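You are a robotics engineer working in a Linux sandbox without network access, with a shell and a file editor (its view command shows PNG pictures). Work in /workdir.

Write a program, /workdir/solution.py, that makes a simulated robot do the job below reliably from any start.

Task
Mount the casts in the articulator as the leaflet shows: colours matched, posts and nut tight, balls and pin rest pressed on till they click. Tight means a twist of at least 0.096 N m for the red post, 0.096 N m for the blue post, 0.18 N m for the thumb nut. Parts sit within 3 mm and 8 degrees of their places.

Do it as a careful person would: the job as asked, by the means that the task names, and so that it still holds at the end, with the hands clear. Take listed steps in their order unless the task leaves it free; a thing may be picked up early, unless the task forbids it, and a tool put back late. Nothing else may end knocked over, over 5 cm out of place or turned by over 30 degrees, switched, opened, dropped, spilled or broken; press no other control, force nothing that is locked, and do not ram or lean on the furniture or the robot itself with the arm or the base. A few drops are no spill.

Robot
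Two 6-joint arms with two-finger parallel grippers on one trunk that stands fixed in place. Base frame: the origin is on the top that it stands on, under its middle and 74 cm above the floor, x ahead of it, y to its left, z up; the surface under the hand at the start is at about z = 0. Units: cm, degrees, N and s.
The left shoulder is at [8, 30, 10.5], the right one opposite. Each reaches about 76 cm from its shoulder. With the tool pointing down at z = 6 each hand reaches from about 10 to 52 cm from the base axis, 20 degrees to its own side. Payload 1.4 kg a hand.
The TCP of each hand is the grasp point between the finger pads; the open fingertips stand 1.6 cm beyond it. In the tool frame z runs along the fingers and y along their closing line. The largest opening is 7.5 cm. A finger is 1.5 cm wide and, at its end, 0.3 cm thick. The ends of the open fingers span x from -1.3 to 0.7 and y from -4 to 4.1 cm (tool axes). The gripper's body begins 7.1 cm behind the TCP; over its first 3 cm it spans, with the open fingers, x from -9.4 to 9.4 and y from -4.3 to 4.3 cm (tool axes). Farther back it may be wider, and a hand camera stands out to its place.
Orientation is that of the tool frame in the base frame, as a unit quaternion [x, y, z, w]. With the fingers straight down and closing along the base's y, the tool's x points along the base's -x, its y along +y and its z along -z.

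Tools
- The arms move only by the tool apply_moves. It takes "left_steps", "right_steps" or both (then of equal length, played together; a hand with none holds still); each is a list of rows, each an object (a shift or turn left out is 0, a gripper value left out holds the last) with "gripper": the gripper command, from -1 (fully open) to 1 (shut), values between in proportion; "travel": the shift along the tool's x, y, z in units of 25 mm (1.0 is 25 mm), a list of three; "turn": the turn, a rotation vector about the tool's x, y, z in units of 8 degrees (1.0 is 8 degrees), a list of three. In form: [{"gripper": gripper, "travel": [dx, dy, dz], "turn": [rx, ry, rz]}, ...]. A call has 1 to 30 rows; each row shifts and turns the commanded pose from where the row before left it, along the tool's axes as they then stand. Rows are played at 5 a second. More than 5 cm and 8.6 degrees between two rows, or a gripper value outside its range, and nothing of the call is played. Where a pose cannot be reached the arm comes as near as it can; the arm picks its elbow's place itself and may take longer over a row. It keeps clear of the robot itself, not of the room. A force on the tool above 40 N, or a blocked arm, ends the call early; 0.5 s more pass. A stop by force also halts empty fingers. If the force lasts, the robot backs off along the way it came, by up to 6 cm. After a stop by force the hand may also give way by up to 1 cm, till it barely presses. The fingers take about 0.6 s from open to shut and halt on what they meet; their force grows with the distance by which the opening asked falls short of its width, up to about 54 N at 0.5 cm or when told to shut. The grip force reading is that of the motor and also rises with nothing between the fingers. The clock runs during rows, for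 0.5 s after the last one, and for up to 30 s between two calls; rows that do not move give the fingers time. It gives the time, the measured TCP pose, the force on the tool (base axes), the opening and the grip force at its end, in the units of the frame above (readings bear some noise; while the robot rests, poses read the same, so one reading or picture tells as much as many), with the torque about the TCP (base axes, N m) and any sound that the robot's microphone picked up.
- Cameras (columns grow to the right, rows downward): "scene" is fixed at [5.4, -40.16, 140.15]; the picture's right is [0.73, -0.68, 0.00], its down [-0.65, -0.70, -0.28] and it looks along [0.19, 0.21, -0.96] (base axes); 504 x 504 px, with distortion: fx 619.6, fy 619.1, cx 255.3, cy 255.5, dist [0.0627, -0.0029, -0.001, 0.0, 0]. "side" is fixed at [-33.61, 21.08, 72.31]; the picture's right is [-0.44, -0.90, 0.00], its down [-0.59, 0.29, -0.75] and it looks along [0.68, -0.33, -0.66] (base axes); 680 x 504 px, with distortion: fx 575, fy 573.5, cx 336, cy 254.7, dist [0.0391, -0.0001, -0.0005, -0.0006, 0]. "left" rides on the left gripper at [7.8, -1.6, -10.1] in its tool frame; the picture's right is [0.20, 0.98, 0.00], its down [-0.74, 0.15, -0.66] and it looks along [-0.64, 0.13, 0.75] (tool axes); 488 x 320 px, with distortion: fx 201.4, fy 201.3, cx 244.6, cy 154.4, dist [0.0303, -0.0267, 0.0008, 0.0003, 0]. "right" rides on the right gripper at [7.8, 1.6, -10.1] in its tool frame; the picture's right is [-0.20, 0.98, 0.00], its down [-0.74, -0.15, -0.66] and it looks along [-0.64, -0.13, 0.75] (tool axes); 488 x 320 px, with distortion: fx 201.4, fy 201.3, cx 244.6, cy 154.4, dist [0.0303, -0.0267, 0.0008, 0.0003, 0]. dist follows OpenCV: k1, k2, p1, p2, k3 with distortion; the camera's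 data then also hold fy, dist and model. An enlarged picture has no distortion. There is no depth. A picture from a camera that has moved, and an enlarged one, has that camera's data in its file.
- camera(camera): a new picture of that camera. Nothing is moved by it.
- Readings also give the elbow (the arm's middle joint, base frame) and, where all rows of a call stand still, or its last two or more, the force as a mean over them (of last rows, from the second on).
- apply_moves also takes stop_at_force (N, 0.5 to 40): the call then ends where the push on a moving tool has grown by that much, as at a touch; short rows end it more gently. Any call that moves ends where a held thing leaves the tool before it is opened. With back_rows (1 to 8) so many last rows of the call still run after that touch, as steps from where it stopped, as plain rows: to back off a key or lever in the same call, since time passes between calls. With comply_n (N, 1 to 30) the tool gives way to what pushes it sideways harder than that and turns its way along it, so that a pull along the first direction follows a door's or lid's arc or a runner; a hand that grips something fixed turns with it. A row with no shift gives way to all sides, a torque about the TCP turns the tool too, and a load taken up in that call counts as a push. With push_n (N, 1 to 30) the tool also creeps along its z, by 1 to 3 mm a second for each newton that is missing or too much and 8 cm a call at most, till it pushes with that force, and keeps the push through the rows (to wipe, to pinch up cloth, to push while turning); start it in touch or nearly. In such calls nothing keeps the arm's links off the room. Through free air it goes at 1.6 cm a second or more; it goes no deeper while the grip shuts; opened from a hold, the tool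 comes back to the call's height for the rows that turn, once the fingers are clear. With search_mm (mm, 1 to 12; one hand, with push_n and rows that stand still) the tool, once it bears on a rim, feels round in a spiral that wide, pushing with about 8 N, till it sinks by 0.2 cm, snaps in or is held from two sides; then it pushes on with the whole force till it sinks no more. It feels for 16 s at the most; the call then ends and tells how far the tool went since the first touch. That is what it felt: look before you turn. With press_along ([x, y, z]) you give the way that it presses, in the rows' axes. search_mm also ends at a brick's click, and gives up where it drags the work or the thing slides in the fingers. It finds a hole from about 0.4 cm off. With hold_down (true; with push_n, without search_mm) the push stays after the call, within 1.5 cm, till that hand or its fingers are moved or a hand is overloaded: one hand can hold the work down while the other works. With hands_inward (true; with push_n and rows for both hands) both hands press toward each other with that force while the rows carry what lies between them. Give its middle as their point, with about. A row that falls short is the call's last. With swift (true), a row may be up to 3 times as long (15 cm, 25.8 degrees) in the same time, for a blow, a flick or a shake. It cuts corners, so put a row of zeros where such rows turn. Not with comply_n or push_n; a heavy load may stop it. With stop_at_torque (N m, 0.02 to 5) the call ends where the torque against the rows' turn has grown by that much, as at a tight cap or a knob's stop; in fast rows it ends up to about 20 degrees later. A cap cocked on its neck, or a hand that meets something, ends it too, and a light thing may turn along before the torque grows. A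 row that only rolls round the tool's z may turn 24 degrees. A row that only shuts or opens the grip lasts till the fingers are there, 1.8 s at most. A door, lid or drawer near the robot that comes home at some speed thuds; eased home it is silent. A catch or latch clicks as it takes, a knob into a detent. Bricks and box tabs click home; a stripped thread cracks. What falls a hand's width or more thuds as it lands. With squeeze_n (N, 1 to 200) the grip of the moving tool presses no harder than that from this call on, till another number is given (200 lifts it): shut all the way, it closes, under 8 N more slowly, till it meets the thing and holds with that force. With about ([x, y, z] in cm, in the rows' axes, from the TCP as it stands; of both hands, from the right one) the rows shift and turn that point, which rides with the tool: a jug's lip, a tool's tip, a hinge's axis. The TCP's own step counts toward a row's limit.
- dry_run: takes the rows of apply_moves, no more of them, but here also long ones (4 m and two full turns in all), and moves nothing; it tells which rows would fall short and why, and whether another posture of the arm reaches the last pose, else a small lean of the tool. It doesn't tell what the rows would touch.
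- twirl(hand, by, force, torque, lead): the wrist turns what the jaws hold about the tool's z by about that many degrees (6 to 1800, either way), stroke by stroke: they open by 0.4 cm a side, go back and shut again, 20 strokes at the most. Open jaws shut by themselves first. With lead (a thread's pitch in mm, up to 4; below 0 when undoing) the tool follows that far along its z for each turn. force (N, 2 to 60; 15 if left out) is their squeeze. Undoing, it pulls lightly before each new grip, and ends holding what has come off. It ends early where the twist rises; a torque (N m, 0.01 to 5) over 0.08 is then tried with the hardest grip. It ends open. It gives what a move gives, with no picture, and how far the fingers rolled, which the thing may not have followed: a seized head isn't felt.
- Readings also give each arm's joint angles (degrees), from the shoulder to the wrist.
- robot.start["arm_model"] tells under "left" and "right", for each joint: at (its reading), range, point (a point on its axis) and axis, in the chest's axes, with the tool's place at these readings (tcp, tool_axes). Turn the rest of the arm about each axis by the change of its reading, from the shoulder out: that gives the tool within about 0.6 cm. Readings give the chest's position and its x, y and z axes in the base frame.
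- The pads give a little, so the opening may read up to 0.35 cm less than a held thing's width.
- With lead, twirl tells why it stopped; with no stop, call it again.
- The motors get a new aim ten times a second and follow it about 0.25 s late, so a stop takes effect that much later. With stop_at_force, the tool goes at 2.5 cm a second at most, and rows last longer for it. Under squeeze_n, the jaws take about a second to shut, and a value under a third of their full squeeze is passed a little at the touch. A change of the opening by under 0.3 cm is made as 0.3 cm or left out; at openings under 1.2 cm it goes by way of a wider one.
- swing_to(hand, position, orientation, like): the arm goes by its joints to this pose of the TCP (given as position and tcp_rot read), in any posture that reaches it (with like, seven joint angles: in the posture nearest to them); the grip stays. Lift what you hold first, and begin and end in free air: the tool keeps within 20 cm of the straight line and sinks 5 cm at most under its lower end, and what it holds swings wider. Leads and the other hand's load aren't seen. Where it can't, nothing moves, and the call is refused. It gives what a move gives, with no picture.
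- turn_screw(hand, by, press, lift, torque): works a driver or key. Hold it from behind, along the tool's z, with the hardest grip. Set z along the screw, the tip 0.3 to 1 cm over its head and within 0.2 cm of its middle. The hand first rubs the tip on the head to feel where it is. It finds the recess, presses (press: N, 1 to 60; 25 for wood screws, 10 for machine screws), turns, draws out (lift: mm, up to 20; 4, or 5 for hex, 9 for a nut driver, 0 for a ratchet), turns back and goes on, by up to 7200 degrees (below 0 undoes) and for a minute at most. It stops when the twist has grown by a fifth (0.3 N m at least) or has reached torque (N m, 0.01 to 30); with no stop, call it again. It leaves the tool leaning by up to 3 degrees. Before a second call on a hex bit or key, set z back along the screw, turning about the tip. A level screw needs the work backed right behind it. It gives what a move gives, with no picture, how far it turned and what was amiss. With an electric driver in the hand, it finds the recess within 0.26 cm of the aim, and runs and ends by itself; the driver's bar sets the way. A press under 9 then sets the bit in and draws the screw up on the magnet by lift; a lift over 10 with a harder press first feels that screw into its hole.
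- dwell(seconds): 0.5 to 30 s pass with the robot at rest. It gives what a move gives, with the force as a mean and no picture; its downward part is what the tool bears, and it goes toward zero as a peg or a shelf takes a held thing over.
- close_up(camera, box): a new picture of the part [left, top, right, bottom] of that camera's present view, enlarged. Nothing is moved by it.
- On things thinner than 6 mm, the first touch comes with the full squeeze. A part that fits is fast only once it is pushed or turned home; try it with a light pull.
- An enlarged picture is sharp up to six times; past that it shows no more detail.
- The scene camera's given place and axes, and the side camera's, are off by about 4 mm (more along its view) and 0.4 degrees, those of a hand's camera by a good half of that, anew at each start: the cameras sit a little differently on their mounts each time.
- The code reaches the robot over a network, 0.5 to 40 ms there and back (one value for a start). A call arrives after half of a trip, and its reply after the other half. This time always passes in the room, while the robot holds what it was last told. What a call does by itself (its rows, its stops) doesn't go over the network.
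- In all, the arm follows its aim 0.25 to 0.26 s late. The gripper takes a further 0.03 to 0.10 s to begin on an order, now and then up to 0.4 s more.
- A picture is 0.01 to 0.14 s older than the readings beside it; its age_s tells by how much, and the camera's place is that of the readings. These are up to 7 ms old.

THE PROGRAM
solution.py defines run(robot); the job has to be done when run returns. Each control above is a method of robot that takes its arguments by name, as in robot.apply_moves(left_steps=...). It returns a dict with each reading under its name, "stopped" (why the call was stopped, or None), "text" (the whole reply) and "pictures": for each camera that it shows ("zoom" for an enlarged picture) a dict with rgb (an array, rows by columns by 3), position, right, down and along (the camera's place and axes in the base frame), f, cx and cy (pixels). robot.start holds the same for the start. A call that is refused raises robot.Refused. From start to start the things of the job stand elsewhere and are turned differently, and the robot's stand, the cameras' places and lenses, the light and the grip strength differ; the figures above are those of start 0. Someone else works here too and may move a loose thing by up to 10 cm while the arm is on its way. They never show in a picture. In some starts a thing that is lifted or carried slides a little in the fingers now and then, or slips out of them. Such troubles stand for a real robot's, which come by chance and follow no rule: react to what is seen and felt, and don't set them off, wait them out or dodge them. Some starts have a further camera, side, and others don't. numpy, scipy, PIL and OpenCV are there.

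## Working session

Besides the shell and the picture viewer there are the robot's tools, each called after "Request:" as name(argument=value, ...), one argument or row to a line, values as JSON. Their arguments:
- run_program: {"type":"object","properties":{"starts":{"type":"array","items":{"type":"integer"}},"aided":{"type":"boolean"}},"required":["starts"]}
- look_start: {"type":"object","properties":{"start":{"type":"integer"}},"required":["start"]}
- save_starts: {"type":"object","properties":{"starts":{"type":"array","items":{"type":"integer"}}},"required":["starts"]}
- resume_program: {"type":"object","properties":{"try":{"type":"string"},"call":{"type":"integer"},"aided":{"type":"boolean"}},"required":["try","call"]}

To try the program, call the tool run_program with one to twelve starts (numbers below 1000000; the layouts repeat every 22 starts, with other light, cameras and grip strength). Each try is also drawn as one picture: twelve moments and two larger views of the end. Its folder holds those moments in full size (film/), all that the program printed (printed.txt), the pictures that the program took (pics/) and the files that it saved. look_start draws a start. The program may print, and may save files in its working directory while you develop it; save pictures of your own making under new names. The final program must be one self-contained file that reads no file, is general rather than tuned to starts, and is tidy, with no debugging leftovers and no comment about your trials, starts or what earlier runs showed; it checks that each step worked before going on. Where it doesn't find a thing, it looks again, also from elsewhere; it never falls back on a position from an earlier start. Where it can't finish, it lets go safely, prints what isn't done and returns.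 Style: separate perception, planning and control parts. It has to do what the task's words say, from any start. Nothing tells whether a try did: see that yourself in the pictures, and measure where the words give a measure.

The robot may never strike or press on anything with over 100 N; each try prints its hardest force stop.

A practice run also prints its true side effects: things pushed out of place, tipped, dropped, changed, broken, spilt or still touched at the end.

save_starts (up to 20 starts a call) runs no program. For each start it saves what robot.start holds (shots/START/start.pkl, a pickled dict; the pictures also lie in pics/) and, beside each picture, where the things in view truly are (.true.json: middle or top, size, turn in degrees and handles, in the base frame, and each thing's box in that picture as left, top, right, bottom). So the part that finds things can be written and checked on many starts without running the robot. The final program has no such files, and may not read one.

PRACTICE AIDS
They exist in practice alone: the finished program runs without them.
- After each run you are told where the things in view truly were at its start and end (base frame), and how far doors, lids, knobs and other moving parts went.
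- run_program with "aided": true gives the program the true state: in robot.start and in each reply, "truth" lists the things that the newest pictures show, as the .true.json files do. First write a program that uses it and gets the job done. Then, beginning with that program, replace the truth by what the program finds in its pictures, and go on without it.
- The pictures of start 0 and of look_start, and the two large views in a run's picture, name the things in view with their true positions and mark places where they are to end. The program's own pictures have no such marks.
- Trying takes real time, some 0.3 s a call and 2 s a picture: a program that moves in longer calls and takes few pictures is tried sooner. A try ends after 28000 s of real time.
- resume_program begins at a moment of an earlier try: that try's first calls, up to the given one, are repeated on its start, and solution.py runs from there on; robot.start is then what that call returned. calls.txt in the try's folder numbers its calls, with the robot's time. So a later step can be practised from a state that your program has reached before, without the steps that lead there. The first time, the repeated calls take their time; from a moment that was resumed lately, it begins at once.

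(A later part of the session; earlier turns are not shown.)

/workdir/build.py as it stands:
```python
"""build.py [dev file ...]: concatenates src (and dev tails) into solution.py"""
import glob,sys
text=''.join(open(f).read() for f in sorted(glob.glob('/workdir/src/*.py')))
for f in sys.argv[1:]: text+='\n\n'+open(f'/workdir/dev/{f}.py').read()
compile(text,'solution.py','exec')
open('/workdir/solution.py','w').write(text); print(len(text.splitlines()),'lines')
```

```bash
cd /workdir && wc -l src/*.py && python3 build.py spy tr trf && python3 -c "import ast;ast.parse(open('solution.py').read())" && cat dev/sm.sh
```

```text
   119 src/a_geometry.py
   198 src/b_shapes.py
   108 src/b_things.py
   217 src/c_belief.py
   208 src/c_vision.py
   155 src/c_weyes.py
   406 src/c_xfinder.py
    95 src/d_kinematics.py
   175 src/e_room.py
   477 src/f_planner.py
    46 src/f_steps.py
   200 src/g_arm.py
   558 src/h_skills.py
   137 src/i_job.py
  3099 total
3293 lines
#!/bin/bash
# sm.sh RUN : troubles, pecks and time per start
for d in /workdir/runs/$1_start*; do echo "== $(basename $d) $(grep DONE $d/log.txt | tail -1 | cut -c1-60)"; awk '/\|lower /{n=0} /sank to/{n++} /DONE/{if(n>2) printf "   pecks %s %s: %d\n",$4,$5,n; n=0}' $d/log.txt; grep -E "TROUBLE|CRASH|gone|heard.*(thud|crack)" $d/log.txt | cut -c1-${W:-170} | head -${N:-8}; done
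```

Request:
run_program(
  starts=[176,177,179,180,184,185,186,187,188,189,196],
  aided=true,
)

```text
start 176: the program ran to its end; ended at 1081 s after 802 calls; force stops 0; side effects: none; picture: runs/047_start176/film.png
truly, at the start (base frame, cm): articulator base middle [28.4, -14.0, 1.4], turned 133.0 degrees; cross beam middle [20.0, 4.5, 0.5], turned -37.0 degrees; green mounting plate middle [32.3, -31.3, 0.8], turned 88.0 degrees; lower cast middle [43.5, -34.8, 1.9], turned -36.0 degrees; wax bite middle [54.3, -37.9, 0.5], turned 23.0 degrees; upper cast middle [40.5, -20.6, 2.2], turned -38.0 degrees; orange mounting plate middle [50.8, -27.2, 1.5], turned -53.0 degrees; upper arm middle [25.6, 13.9, 0.8], turned 46.0 degrees; incisal pin middle [14.9, -0.8, 7.0], turned -42.0 degrees; red post middle [7.3, 6.1, 5.2], turned -42.0 degrees; red hinge ball middle [36.5, -2.9, 0.9], turned -45.0 degrees; blue post middle [11.2, 2.6, 5.2], turned -42.0 degrees; blue hinge ball middle [12.9, 23.7, 0.9], turned 106.0 degrees; pin rest middle [-3.0, -16.5, 0.6], turned -21.0 degrees; thumb nut middle [65.7, -39.3, 0.8], turned 62.0 degrees; wax box middle [26.2, 43.1, 2.0], turned -50.0 degrees
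truly, at the end (base frame, cm): articulator base middle [28.3, -14.0, 1.4], turned 133.0 degrees; cross beam middle [23.6, -18.4, 8.8], turned -47.0 degrees; green mounting plate middle [27.8, -14.5, 2.3], turned 133.0 degrees; lower cast middle [27.8, -14.6, 4.4], turned 133.0 degrees; wax bite middle [27.6, -14.9, 6.3], turned 133.0 degrees; upper cast middle [27.9, -14.6, 8.6], turned 134.0 degrees; orange mounting plate middle [27.9, -14.6, 11.7], turned 134.0 degrees; upper arm middle [28.2, -14.3, 11.6], turned 132.0 degrees; incisal pin middle [33.0, -9.9, 8.5], turned -71.0 degrees; red post middle [27.3, -22.5, 5.9], turned 17.0 degrees; red hinge ball middle [27.3, -22.5, 10.6], turned -109.0 degrees; blue post middle [19.8, -14.4, 5.9], turned -72.0 degrees; blue hinge ball middle [19.8, -14.4, 10.6], turned 150.0 degrees; pin rest middle [32.8, -9.9, 2.1], turned -5.0 degrees; thumb nut middle [27.9, -14.6, 12.8], turned 126.0 degrees; wax box middle [26.2, 43.1, 2.0], turned -50.0 degrees

start 177: the program ran to its end; ended at 1242 s after 974 calls; force stops 0; side effects: none; picture: runs/047_start177/film.png
truly, at the start (base frame, cm): articulator base middle [32.7, -0.8, 1.4], turned 96.0 degrees; cross beam middle [28.2, 21.1, 0.5], turned -78.0 degrees; green mounting plate middle [17.2, -18.0, 0.8], turned -128.0 degrees; lower cast middle [38.6, -48.4, 1.9], turned 138.0 degrees; wax bite middle [50.6, -42.9, 0.5], turned 151.0 degrees; upper cast middle [44.1, -28.0, 2.2], turned -92.0 degrees; orange mounting plate middle [33.4, -38.1, 1.5], turned -140.0 degrees; upper arm middle [46.5, 21.9, 0.8], turned -41.0 degrees; incisal pin middle [15.8, 11.7, 7.0], turned -108.0 degrees; red post middle [19.1, 21.5, 5.2],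 turned -108.0 degrees; red hinge ball middle [36.5, -22.6, 0.9], turned -3.0 degrees; blue post middle [17.4, 16.5, 5.2], turned -108.0 degrees; blue hinge ball middle [22.1, 42.6, 0.9], turned 128.0 degrees; pin rest middle [45.5, 7.5, 0.6], turned -103.0 degrees; thumb nut middle [41.1, -20.3, 0.8], turned -77.0 degrees; leaflet middle [58.4, -11.0, 13.3], turned -90.0 degrees
truly, at the end (base frame, cm): articulator base middle [32.6, -0.8, 1.4], turned 95.0 degrees; cross beam middle [26.2, -1.5, 8.8], turned -85.0 degrees; green mounting plate middle [32.0, -0.9, 2.3], turned 95.0 degrees; lower cast middle [31.9, -0.9, 4.4], turned 95.0 degrees; wax bite middle [31.5, -1.0, 6.3], turned 96.0 degrees; upper cast middle [32.0, -0.9, 8.6], turned 98.0 degrees; orange mounting plate middle [32.0, -0.9, 11.7], turned 98.0 degrees; upper arm middle [32.4, -0.9, 11.6], turned 94.0 degrees; incisal pin middle [38.7, -0.4, 8.5], turned -153.0 degrees; red post middle [26.7, -6.9, 5.9], turned 116.0 degrees; red hinge ball middle [26.7, -6.9, 10.6], turned -74.0 degrees; blue post middle [25.7, 4.1, 5.9], turned -168.0 degrees; blue hinge ball middle [25.7, 4.0, 10.6], turned -83.0 degrees; pin rest middle [38.7, -0.3, 2.1], turned -118.0 degrees; thumb nut middle [32.0, -0.9, 12.8], turned -37.0 degrees; parts board middle [17.4, 16.5, 2.1], turned -108.0 degrees

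start 179: the program ran to its end; ended at 1181 s after 894 calls; force stops 0; side effects: none; picture: runs/047_start179/film.png
truly, at the start (base frame, cm): articulator base middle [38.9, 11.2, 1.4], turned -14.0 degrees; cross beam middle [55.3, 30.4, 0.5], turned -143.0 degrees; green mounting plate middle [17.9, 24.9, 0.8], turned -98.0 degrees; lower cast middle [14.7, 6.2, 1.9], turned -94.0 degrees; wax bite middle [20.6, -28.4, 0.5], turned 93.0 degrees; upper cast middle [32.7, 31.6, 2.2], turned -152.0 degrees; orange mounting plate middle [15.9, -11.3, 1.5], turned -68.0 degrees; upper arm middle [61.2, 19.3, 0.8], turned -37.0 degrees; incisal pin middle [45.0, 32.1, 7.0], turned -118.0 degrees; red post middle [49.9, 41.1, 5.2], turned -118.0 degrees; red hinge ball middle [22.4, -15.7, 0.9], turned 162.0 degrees; blue post middle [47.5, 36.5, 5.2], turned -118.0 degrees; blue hinge ball middle [67.1, 37.0, 0.9], turned -137.0 degrees; pin rest middle [68.9, 44.3, 0.6], turned 141.0 degrees; thumb nut middle [21.4, -4.5, 0.8], turned -120.0 degrees; putty base tub middle [25.5, -41.0, 3.8], turned -125.0 degrees
truly, at the end (base frame, cm): articulator base middle [38.9, 11.2, 1.4], turned -14.0 degrees; cross beam middle [40.5, 17.5, 8.8], turned 166.0 degrees; green mounting plate middle [39.1, 11.9, 2.3], turned -15.0 degrees; lower cast middle [39.1, 11.9, 4.4], turned -17.0 degrees; wax bite middle [39.2, 12.3, 6.3], turned -16.0 degrees; upper cast middle [39.0, 11.9, 8.6], turned -15.0 degrees; orange mounting plate middle [39.0, 11.9, 11.7], turned -15.0 degrees; upper arm middle [39.0, 11.5, 11.6], turned -15.0 degrees; incisal pin middle [37.3, 5.3, 8.5], turned -180.0 degrees; red post middle [35.1, 18.8, 5.9], turned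 -149.0 degrees; red hinge ball middle [35.1, 18.8, 10.6], turned -136.0 degrees; blue post middle [45.8, 16.2, 5.9], turned -149.0 degrees; blue hinge ball middle [45.8, 16.2, 10.6], turned -138.0 degrees; pin rest middle [37.5, 5.3, 2.1], turned 155.0 degrees; thumb nut middle [39.0, 11.9, 12.8], turned -173.0 degrees; putty base tub middle [25.5, -41.0, 3.8], turned -125.0 degrees

start 180: the program ran to its end; ended at 1207 s after 912 calls; force stops 0; side effects: none; picture: runs/047_start180/film.png
truly, at the start (base frame, cm): articulator base middle [26.9, 25.1, 1.4], turned 176.0 degrees; cross beam middle [52.4, 31.1, 0.5], turned -120.0 degrees; green mounting plate middle [18.0, 10.0, 0.8], turned 153.0 degrees; lower cast middle [5.8, 11.2, 1.9], turned -161.0 degrees; wax bite middle [3.0, -10.0, 0.5], turned -120.0 degrees; upper cast middle [17.1, -4.3, 2.2], turned 130.0 degrees; orange mounting plate middle [34.4, 8.4, 1.5], turned 125.0 degrees; upper arm middle [61.5, 22.7, 0.8], turned 135.0 degrees; incisal pin middle [42.7, 38.3, 7.0], turned -146.0 degrees; red post middle [51.2, 44.0, 5.2], turned -146.0 degrees; red hinge ball middle [27.7, -1.9, 0.9], turned -95.0 degrees; blue post middle [46.9, 41.1, 5.2], turned -146.0 degrees; blue hinge ball middle [66.2, 48.3, 0.9], turned 67.0 degrees; pin rest middle [43.4, 49.9, 0.6], turned -141.0 degrees; thumb nut middle [24.0, -10.5, 0.8], turned 17.0 degrees; putty base tub middle [21.9, -37.5, 3.8], turned -125.0 degrees
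truly, at the end (base frame, cm): articulator base middle [26.8, 25.1, 1.4], turned 176.0 degrees; cross beam middle [26.3, 18.7, 8.8], turned 176.0 degrees; green mounting plate middle [26.8, 24.5, 2.3], turned 174.0 degrees; lower cast middle [26.8, 24.5, 4.4], turned 172.0 degrees; wax bite middle [26.7, 24.0, 6.3], turned 174.0 degrees; upper cast middle [26.7, 24.5, 8.6], turned 176.0 degrees; orange mounting plate middle [26.7, 24.5, 11.7], turned 175.0 degrees; upper arm middle [26.8, 24.9, 11.6], turned 175.0 degrees; incisal pin middle [27.4, 31.2, 8.5], turned -176.0 degrees; red post middle [31.8, 18.3, 5.9], turned 94.0 degrees; red hinge ball middle [31.8, 18.3, 10.6], turned -136.0 degrees; blue post middle [20.8, 19.1, 5.9], turned 49.0 degrees; blue hinge ball middle [20.8, 19.1, 10.6], turned -135.0 degrees; pin rest middle [27.3, 31.3, 2.1], turned -5.0 degrees; thumb nut middle [26.7, 24.5, 12.8], turned -141.0 degrees; putty base tub middle [21.9, -37.5, 3.8], turned -125.0 degrees

start 184: the program ran to its end; ended at 1489 s after 1078 calls; force stops 0; side effects: none; picture: runs/047_start184/film.png
truly, at the start (base frame, cm): articulator base middle [34.6, 8.6, 1.4], turned 111.0 degrees; cross beam middle [47.2, 25.7, 0.5], turned -136.0 degrees; green mounting plate middle [24.9, 32.0, 0.8], turned 95.0 degrees; lower cast middle [12.5, 14.1, 1.9], turned 1.0 degrees; wax bite middle [9.9, -14.6, 0.5], turned 59.0 degrees; upper cast middle [18.5, -3.7, 2.2], turned -142.0 degrees; orange mounting plate middle [21.9, -12.0, 1.5], turned -29.0 degrees; upper arm middle [57.9, 19.1, 0.8], turned -44.0 degrees; incisal pin middle [41.3, 29.5, 7.0], turned -132.0 degrees; red post middle [48.3, 37.0, 5.2], turned -132.0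 degrees; red hinge ball middle [11.8, 1.2, 0.9], turned -7.0 degrees; blue post middle [44.7, 33.2, 5.2], turned -132.0 degrees; blue hinge ball middle [42.1, 48.5, 0.9], turned -123.0 degrees; pin rest middle [66.9, 34.3, 0.6], turned -71.0 degrees; thumb nut middle [26.8, -29.3, 0.8], turned 141.0 degrees; parts board middle [44.7, 33.2, 2.1], turned -132.0 degrees
truly, at the end (base frame, cm): articulator base middle [34.6, 8.7, 1.4], turned 111.0 degrees; cross beam middle [28.5, 6.4, 8.8], turned 111.0 degrees; green mounting plate middle [34.0, 8.4, 2.3], turned 110.0 degrees; lower cast middle [34.0, 8.4, 4.4], turned 108.0 degrees; wax bite middle [33.6, 8.2, 6.3], turned 109.0 degrees; upper cast middle [34.0, 8.4, 8.6], turned 111.0 degrees; orange mounting plate middle [34.0, 8.4, 11.7], turned 112.0 degrees; upper arm middle [34.3, 8.5, 11.6], turned 110.0 degrees; incisal pin middle [40.3, 10.8, 8.5], turned -147.0 degrees; red post middle [30.5, 1.2, 5.9], turned 167.0 degrees; red hinge ball middle [30.5, 1.2, 10.6], turned -60.0 degrees; blue post middle [26.6, 11.5, 5.9], turned 61.0 degrees; blue hinge ball middle [26.6, 11.5, 10.6], turned 89.0 degrees; pin rest middle [40.3, 10.9, 2.1], turned -100.0 degrees; thumb nut middle [34.0, 8.4, 12.8], turned 114.0 degrees; leaflet middle [37.6, -33.5, 15.0], turned -108.0 degrees

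start 185: the program ran to its end; ended at 1253 s after 911 calls; force stops 1, the hardest at 40 N; side effects: none; picture: runs/047_start185/film.png
truly, at the start (base frame, cm): articulator base middle [22.7, 26.1, 1.4], turned 140.0 degrees; cross beam middle [43.6, 30.9, 0.5], turned -104.0 degrees; green mounting plate middle [4.7, -13.6, 0.8], turned -74.0 degrees; lower cast middle [23.7, -1.1, 1.9], turned 56.0 degrees; wax bite middle [9.0, 11.8, 0.5], turned -75.0 degrees; upper cast middle [15.4, 2.8, 2.2], turned 48.0 degrees; orange mounting plate middle [29.1, 11.4, 1.5], turned -81.0 degrees; upper arm middle [64.7, 28.7, 0.8], turned 65.0 degrees; incisal pin middle [35.9, 38.2, 7.0], turned -133.0 degrees; red post middle [42.9, 45.6, 5.2], turned -133.0 degrees; red hinge ball middle [14.1, -19.4, 0.9], turned 156.0 degrees; blue post middle [39.4, 41.8, 5.2], turned -133.0 degrees; blue hinge ball middle [37.1, 13.6, 0.9], turned 167.0 degrees; pin rest middle [51.8, 49.7, 0.6], turned 82.0 degrees; thumb nut middle [21.2, 8.7, 0.8], turned -172.0 degrees; putty base tub middle [21.9, -37.5, 3.8], turned -125.0 degrees
truly, at the end (base frame, cm): articulator base middle [24.3, 25.9, 1.4], turned 154.0 degrees; cross beam middle [21.5, 20.1, 8.8], turned 154.0 degrees; green mounting plate middle [24.0, 25.3, 2.3], turned 153.0 degrees; lower cast middle [24.0, 25.3, 4.4], turned 153.0 degrees; wax bite middle [23.8, 24.9, 6.3], turned 155.0 degrees; upper cast middle [23.9, 25.3, 8.6], turned 156.0 degrees; orange mounting plate middle [23.9, 25.3, 11.7], turned 156.0 degrees; upper arm middle [24.2, 25.7, 11.6], turned 153.0 degrees; incisal pin middle [27.0, 31.4, 8.5], turned -149.0 degrees; red post middle [26.4, 17.7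, 5.9], turned -58.0 degrees; red hinge ball middle [26.4, 17.7, 10.6], turned -44.0 degrees; blue post middle [16.5, 22.5, 5.9], turned -134.0 degrees; blue hinge ball middle [16.5, 22.5, 10.6], turned -91.0 degrees; pin rest middle [26.9, 31.5, 2.1], turned 171.0 degrees; thumb nut middle [23.9, 25.3, 12.8], turned -103.0 degrees; putty base tub middle [21.9, -37.5, 3.8], turned -125.0 degrees

start 186: the program ran to its end; ended at 1354 s after 1032 calls; force stops 0; side effects: none; picture: runs/047_start186/film.png
truly, at the start (base frame, cm): articulator base middle [36.3, 11.1, 1.4], turned 145.0 degrees; cross beam middle [48.1, 24.7, 0.5], turned -131.0 degrees; green mounting plate middle [19.5, 24.1, 0.8], turned 29.0 degrees; lower cast middle [17.2, -5.3, 1.9], turned -121.0 degrees; wax bite middle [7.9, -15.4, 0.5], turned -105.0 degrees; upper cast middle [25.4, 0.1, 2.2], turned 33.0 degrees; orange mounting plate middle [11.1, 9.3, 1.5], turned 149.0 degrees; upper arm middle [62.1, 20.0, 0.8], turned -103.0 degrees; incisal pin middle [40.6, 29.1, 7.0], turned -136.0 degrees; red post middle [48.1, 36.2, 5.2], turned -136.0 degrees; red hinge ball middle [41.5, -2.0, 0.9], turned 37.0 degrees; blue post middle [44.3, 32.6, 5.2], turned -136.0 degrees; blue hinge ball middle [56.9, 34.5, 0.9], turned 167.0 degrees; pin rest middle [20.3, 32.4, 0.6], turned -135.0 degrees; thumb nut middle [18.1, 14.2, 0.8], turned 29.0 degrees; parts board middle [44.3, 32.6, 2.1], turned -136.0 degrees
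truly, at the end (base frame, cm): articulator base middle [36.3, 11.1, 1.4], turned 144.0 degrees; cross beam middle [32.5, 5.8, 8.8], turned 144.0 degrees; green mounting plate middle [35.9, 10.5, 2.3], turned 143.0 degrees; lower cast middle [35.9, 10.5, 4.4], turned 141.0 degrees; wax bite middle [35.7, 10.2, 6.3], turned 142.0 degrees; upper cast middle [35.9, 10.5, 8.6], turned 144.0 degrees; orange mounting plate middle [35.9, 10.5, 11.7], turned 145.0 degrees; upper arm middle [36.2, 10.8, 11.6], turned 144.0 degrees; incisal pin middle [39.9, 16.1, 8.5], turned -165.0 degrees; red post middle [37.0, 2.6, 5.9], turned -46.0 degrees; red hinge ball middle [37.0, 2.6, 10.6], turned 179.0 degrees; blue post middle [28.0, 9.0, 5.9], turned 58.0 degrees; blue hinge ball middle [28.0, 9.0, 10.6], turned -164.0 degrees; pin rest middle [39.8, 16.1, 2.1], turned 165.0 degrees; thumb nut middle [35.9, 10.5, 12.8], turned -23.0 degrees; putty base tub middle [21.9, -44.5, 3.8], turned -125.0 degrees

start 187: the program ran to its end; ended at 1964 s after 1650 calls; force stops 0; side effects: none; picture: runs/047_start187/film.png
truly, at the start (base frame, cm): articulator base middle [35.7, 14.1, 1.4], turned 76.0 degrees; cross beam middle [48.6, 31.0, 0.5], turned -123.0 degrees; green mounting plate middle [19.3, 21.0, 0.8], turned 49.0 degrees; lower cast middle [15.7, -13.5, 1.9], turned -128.0 degrees; wax bite middle [26.6, -8.5, 0.5], turned 39.0 degrees; upper cast middle [13.4, -1.9, 2.2], turned 45.0 degrees; orange mounting plate middle [14.7, 9.6, 1.5], turned 119.0 degrees; upper arm middle [55.9, 22.7, 0.8], turned -45.0 degrees; incisal pin middle [36.9, 37.5, 7.0], turned -144.0 degrees; red post middle [45.2, 43.5, 5.2], turned -144.0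 degrees; red hinge ball middle [32.2, -25.0, 0.9], turned 155.0 degrees; blue post middle [41.0, 40.4, 5.2], turned -144.0 degrees; blue hinge ball middle [57.0, 47.3, 0.9], turned -122.0 degrees; pin rest middle [34.3, 54.0, 0.6], turned -141.0 degrees; thumb nut middle [11.8, -21.8, 0.8], turned -19.0 degrees; parts board middle [41.0, 40.4, 2.1], turned -144.0 degrees
truly, at the end (base frame, cm): articulator base middle [35.6, 14.1, 1.4], turned 75.0 degrees; cross beam middle [29.3, 15.8, 8.8], turned -105.0 degrees; green mounting plate middle [35.0, 14.3, 2.3], turned 75.0 degrees; lower cast middle [35.0, 14.3, 4.4], turned 74.0 degrees; wax bite middle [34.5, 14.4, 6.3], turned 74.0 degrees; upper cast middle [34.8, 14.3, 8.6], turned 74.0 degrees; orange mounting plate middle [34.8, 14.3, 11.6], turned 73.0 degrees; upper arm middle [35.3, 14.2, 11.7], turned 75.0 degrees; incisal pin middle [35.8, 35.4, 7.0], turned -169.0 degrees; red post middle [27.9, 10.5, 5.9], turned -86.0 degrees; red hinge ball middle [27.9, 10.5, 10.6], turned -61.0 degrees; blue post middle [30.8, 21.1, 5.9], turned 65.0 degrees; blue hinge ball middle [30.8, 21.1, 10.6], turned 104.0 degrees; pin rest middle [41.5, 12.5, 2.1], turned 129.0 degrees; thumb nut middle [11.8, -21.8, 0.8], turned -19.0 degrees; putty base tub middle [21.9, -37.5, 3.8], turned -125.0 degrees
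Stopped: not found: incisal pin. Not done: incisal pin, thumb nut.

start 188: the program ran to its end; ended at 1227 s after 917 calls; force stops 0; side effects: none; picture: runs/047_start188/film.png
truly, at the start (base frame, cm): articulator base middle [30.5, 7.8, 1.4], turned -96.0 degrees; cross beam middle [34.9, 27.8, 0.5], turned -86.0 degrees; green mounting plate middle [24.7, -8.4, 0.8], turned 9.0 degrees; lower cast middle [40.5, -35.8, 1.9], turned -60.0 degrees; wax bite middle [37.6, -16.2, 0.5], turned -155.0 degrees; upper cast middle [43.7, -6.2, 2.2], turned 97.0 degrees; orange mounting plate middle [10.9, -4.0, 1.5], turned -86.0 degrees; upper arm middle [46.4, 30.5, 0.8], turned 179.0 degrees; incisal pin middle [22.3, 27.2, 7.0], turned -95.0 degrees; red post middle [23.2, 37.4, 5.2], turned -95.0 degrees; red hinge ball middle [35.3, -7.3, 0.9], turned -155.0 degrees; blue post middle [22.8, 32.2, 5.2], turned -95.0 degrees; blue hinge ball middle [9.0, 10.9, 0.9], turned 26.0 degrees; pin rest middle [41.1, 47.6, 0.6], turned 31.0 degrees; thumb nut middle [29.1, -21.2, 0.8], turned -109.0 degrees; parts board middle [22.8, 32.2, 2.1], turned -95.0 degrees
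truly, at the end (base frame, cm): articulator base middle [30.5, 7.7, 1.4], turned -96.0 degrees; cross beam middle [36.9, 7.0, 8.8], turned -96.0 degrees; green mounting plate middle [31.1, 7.7, 2.3], turned -98.0 degrees; lower cast middle [31.1, 7.7, 4.4], turned -99.0 degrees; wax bite middle [31.6, 7.7, 6.3], turned -99.0 degrees; upper cast middle [31.1, 7.7, 8.6], turned -97.0 degrees; orange mounting plate middle [31.1, 7.8, 11.7], turned -97.0 degrees; upper arm middle [30.8, 7.8, 11.6], turned -97.0 degrees; incisal pin middle [24.3, 8.6, 8.5], turned -170.0 degrees; red post middle [37.5, 12.5, 5.9], turned 115.0 degrees; red hinge ball middle [37.5, 12.5, 10.6], turned 90.0 degrees; blue post middle [36.3, 1.6, 5.9], turned 100.0 degrees; blue hinge ball middle [36.3, 1.6, 10.6], turned -149.0 degrees; pin rest middle [24.4, 8.4, 2.1], turned 60.0 degrees; thumb nut middle [31.1, 7.8, 12.8], turned -112.0 degrees; parts board middle [22.7, 32.3, 2.1], turned -95.0 degrees

start 189: the program ran to its end; ended at 1302 s after 1049 calls; force stops 0; side effects: none; picture: runs/047_start189/film.png
truly, at the start (base frame, cm): articulator base middle [37.9, 17.5, 1.4], turned -93.0 degrees; cross beam middle [29.1, 41.2, 0.5], turned -70.0 degrees; green mounting plate middle [20.7, 25.1, 0.8], turned 165.0 degrees; lower cast middle [8.2, 11.2, 1.9], turned 87.0 degrees; wax bite middle [36.2, -24.5, 0.5], turned -169.0 degrees; upper cast middle [20.3, 14.5, 2.2], turned 128.0 degrees; orange mounting plate middle [29.7, -5.7, 1.5], turned -91.0 degrees; upper arm middle [46.2, 42.9, 0.8], turned -55.0 degrees; incisal pin middle [21.1, 32.8, 7.0], turned -86.0 degrees; red post middle [20.5, 43.0, 5.2], turned -86.0 degrees; red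 hinge ball middle [45.2, -13.4, 0.9], turned 17.0 degrees; blue post middle [20.9, 37.8, 5.2], turned -86.0 degrees; blue hinge ball middle [37.8, 58.4, 0.9], turned -95.0 degrees; pin rest middle [24.3, 57.6, 0.6], turned -166.0 degrees; thumb nut middle [14.5, -2.0, 0.8], turned -46.0 degrees; parts board middle [20.9, 37.8, 2.1], turned -86.0 degrees
truly, at the end (base frame, cm): articulator base middle [37.8, 17.5, 1.4], turned -93.0 degrees; cross beam middle [44.3, 17.3, 8.8], turned 88.0 degrees; green mounting plate middle [38.5, 17.5, 2.3], turned -94.0 degrees; lower cast middle [38.5, 17.5, 4.4], turned -96.0 degrees; wax bite middle [38.9, 17.5, 6.3], turned -95.0 degrees; upper cast middle [38.5, 17.5, 8.6], turned -92.0 degrees; orange mounting plate middle [38.5, 17.5, 11.7], turned -92.0 degrees; upper arm middle [38.1, 17.6, 11.6], turned -94.0 degrees; incisal pin middle [31.8, 17.9, 8.5], turned -112.0 degrees; red post middle [44.5, 22.7, 5.9], turned -98.0 degrees; red hinge ball middle [44.5, 22.7, 10.6], turned 105.0 degrees; blue post middle [44.0, 11.7, 5.9], turned 110.0 degrees; blue hinge ball middle [44.0, 11.7, 10.6], turned -135.0 degrees; pin rest middle [31.7, 17.8, 2.1], turned 119.0 degrees; thumb nut middle [38.5, 17.5, 12.8], turned -17.0 degrees; parts board middle [22.5, 37.7, 2.1], turned -98.0 degrees

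start 196: the program ran to its end; ended at 1211 s after 906 calls; force stops 0; side effects: none; picture: runs/047_start196/film.png
truly, at the start (base frame, cm): articulator base middle [33.5, 9.1, 1.4], turned -59.0 degrees; cross beam middle [47.9, 24.5, 0.5], turned -130.0 degrees; green mounting plate middle [15.7, 17.2, 0.8], turned 171.0 degrees; lower cast middle [8.1, 8.4, 1.9], turned -179.0 degrees; wax bite middle [2.1, -17.2, 0.5], turned 90.0 degrees; upper cast middle [24.6, -4.3, 2.2], turned -124.0 degrees; orange mounting plate middle [9.0, -6.7, 1.5], turned -162.0 degrees; upper arm middle [57.8, 18.7, 0.8], turned -40.0 degrees; incisal pin middle [38.5, 32.9, 7.0], turned -156.0 degrees; red post middle [47.9, 37.0, 5.2], turned -156.0 degrees; red hinge ball middle [26.2, -18.2, 0.9], turned 106.0 degrees; blue post middle [43.1, 34.9, 5.2], turned -156.0 degrees; blue hinge ball middle [48.3, 5.6, 0.9], turned 55.0 degrees; pin rest middle [22.9, 21.3, 0.6], turned 169.0 degrees; thumb nut middle [21.5, -26.8, 0.8], turned 61.0 degrees; parts board middle [43.1, 34.9, 2.1], turned -156.0 degrees
truly, at the end (base frame, cm): articulator base middle [33.5, 9.1, 1.4], turned -59.0 degrees; cross beam middle [39.0, 12.4, 8.8], turned 121.0 degrees; green mounting plate middle [34.1, 9.4, 2.3], turned -60.0 degrees; lower cast middle [34.1, 9.4, 4.4], turned -62.0 degrees; wax bite middle [34.4, 9.7, 6.3], turned -62.0 degrees; upper cast middle [34.0, 9.5, 8.6], turned -60.0 degrees; orange mounting plate middle [34.0, 9.5, 11.7], turned -59.0 degrees; upper arm middle [33.7, 9.3, 11.6], turned -60.0 degrees; incisal pin middle [28.2, 6.0, 8.5], turned 160.0 degrees; red post middle [36.2, 17.1, 5.9], turned 10.0 degrees; red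 hinge ball middle [36.2, 17.1, 10.6], turned -119.0 degrees; blue post middle [41.9, 7.7, 5.9], turned -171.0 degrees; blue hinge ball middle [41.9, 7.7, 10.6], turned -74.0 degrees; pin rest middle [28.2, 5.9, 2.1], turned 154.0 degrees; thumb nut middle [34.0, 9.5, 12.8], turned 22.0 degrees; putty base tub middle [21.9, -44.5, 3.8], turned -125.0 degrees
```

```bash
cd /workdir; N=12 dev/sm.sh 047
```

```text
== 047_start176 [801 1076s] DONE thumb nut cpu 165 02:57
   pecks wax bite: 4
== 047_start177 [973 1237s] DONE thumb nut cpu 192 03:01
[305 464s] ||||TROUBLE in reach_for : something holds the left hand back @ ['reach_for', 'settle']
[318 476s] |||||TROUBLE in sight : the blue ball lies otherwise than was thought @ ['sight']
[694 846s] ||||TROUBLE in reach_for : something holds the left hand back @ ['reach_for', 'settle']
== 047_start179 [893 1175s] DONE thumb nut cpu 168 02:59
== 047_start180 [911 1202s] DONE thumb nut cpu 176 02:59
== 047_start184 [1077 1486s] DONE thumb nut cpu 391 03:09
[436 748s] |||||TROUBLE in glide : the right arm touched something @ ['glide', 'command', 'call']
[747 1038s] ||||TROUBLE in reach_for : the left arm does not reach there @ ['reach_for', 'go_over', 'go']
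[751 1044s] ||||TROUBLE in reach_for : the left arm does not reach there @ ['reach_for', 'go_over', 'go']
[755 1049s] ||||TROUBLE in reach_for : the left arm does not reach there @ ['reach_for', 'go_over', 'go']
[778 1077s] ||||TROUBLE in set_down : a part slipped out of the left hand @ ['set_down', 'go_over', 'go', 'travel', 'command', 'call']
== 047_start185 [910 1249s] DONE thumb nut cpu 187 02:59
[305 479s] |||||TROUBLE in glide : the right arm was stopped in row 2 (right hand): the force on the tool passed its limit at 40 N (the readings are from after the stop);
[310 482s]    gone ['orange plate']
[665 874s] ||||TROUBLE in set_down : a part slipped out of the left hand @ ['set_down', 'go_over', 'go', 'travel', 'command', 'call']
== 047_start186 [1031 1349s] DONE thumb nut cpu 235 03:04
[592 744s] |||||TROUBLE in line_up : something holds the right hand back @ ['line_up', 'hold_at', 'settle']
[774 945s] |||||TROUBLE in sight : the upper arm is not where it was @ ['sight']
[872 1044s] |||||TROUBLE in glide : the left arm does not reach there @ ['glide', '_postures']
== 047_start187 [709 886s] DONE upper arm cpu 142 02:45
[161 255s] |||||TROUBLE in line_up : something holds the left hand back @ ['line_up', 'hold_at', 'settle']
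[179 274s] |||||TROUBLE in sight : the red post lies otherwise than was thought @ ['sight']
[714 893s] |||||TROUBLE in sight : the incisal pin is not where it was @ ['sight']
[809 1020s] |||TROUBLE in find : not found: incisal pin @ ['find']
[913 1143s] |||TROUBLE in find : not found: incisal pin @ ['find']
[1020 1267s] |||TROUBLE in find : not found: incisal pin @ ['find']
[1116 1380s] |||TROUBLE in find : not found: incisal pin @ ['find']
[1228 1526s] |||TROUBLE in find : not found: incisal pin @ ['find']
[1337 1632s] |||TROUBLE in find : not found: incisal pin @ ['find']
[1446 1762s] |||TROUBLE in find : not found: incisal pin @ ['find']
[1537 1863s] |||TROUBLE in find : not found: incisal pin @ ['find']
[1646 1956s] |||TROUBLE in find : not found: incisal pin @ ['find']
== 047_start188 [916 1224s] DONE thumb nut cpu 202 03:00
   pecks pin rest: 3
[42 84s] |||TROUBLE in calibrate : the base is not where it was @ ['calibrate']
== 047_start189 [1048 1299s] DONE thumb nut cpu 183 03:03
   pecks incisal pin: 10
[178 274s] |||||TROUBLE in line_up : something holds the left hand back @ ['line_up', 'hold_at', 'settle']
[198 298s] |||||TROUBLE in sight : the red post lies otherwise than was thought @ ['sight']
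== 047_start196 [905 1209s] DONE thumb nut cpu 176 02:59
[535 722s] ||||TROUBLE in reach_for : the right arm came too near to the robot @ ['reach_for', 'go_over', 'go', 'travel', 'command', 'call']
[543 734s] ||||TROUBLE in reach_for : the right arm came too near to the robot @ ['reach_for', 'go_over', 'go', 'travel', 'command', 'call']
[546 736s] |||TROUBLE in glide : the right arm came too near to the robot @ ['glide', 'command', 'call']
[641 838s] ||||TROUBLE in lower : a part slipped out of the left hand @ ['lower', 'go_over', 'go', 'travel', 'command', 'call']
```

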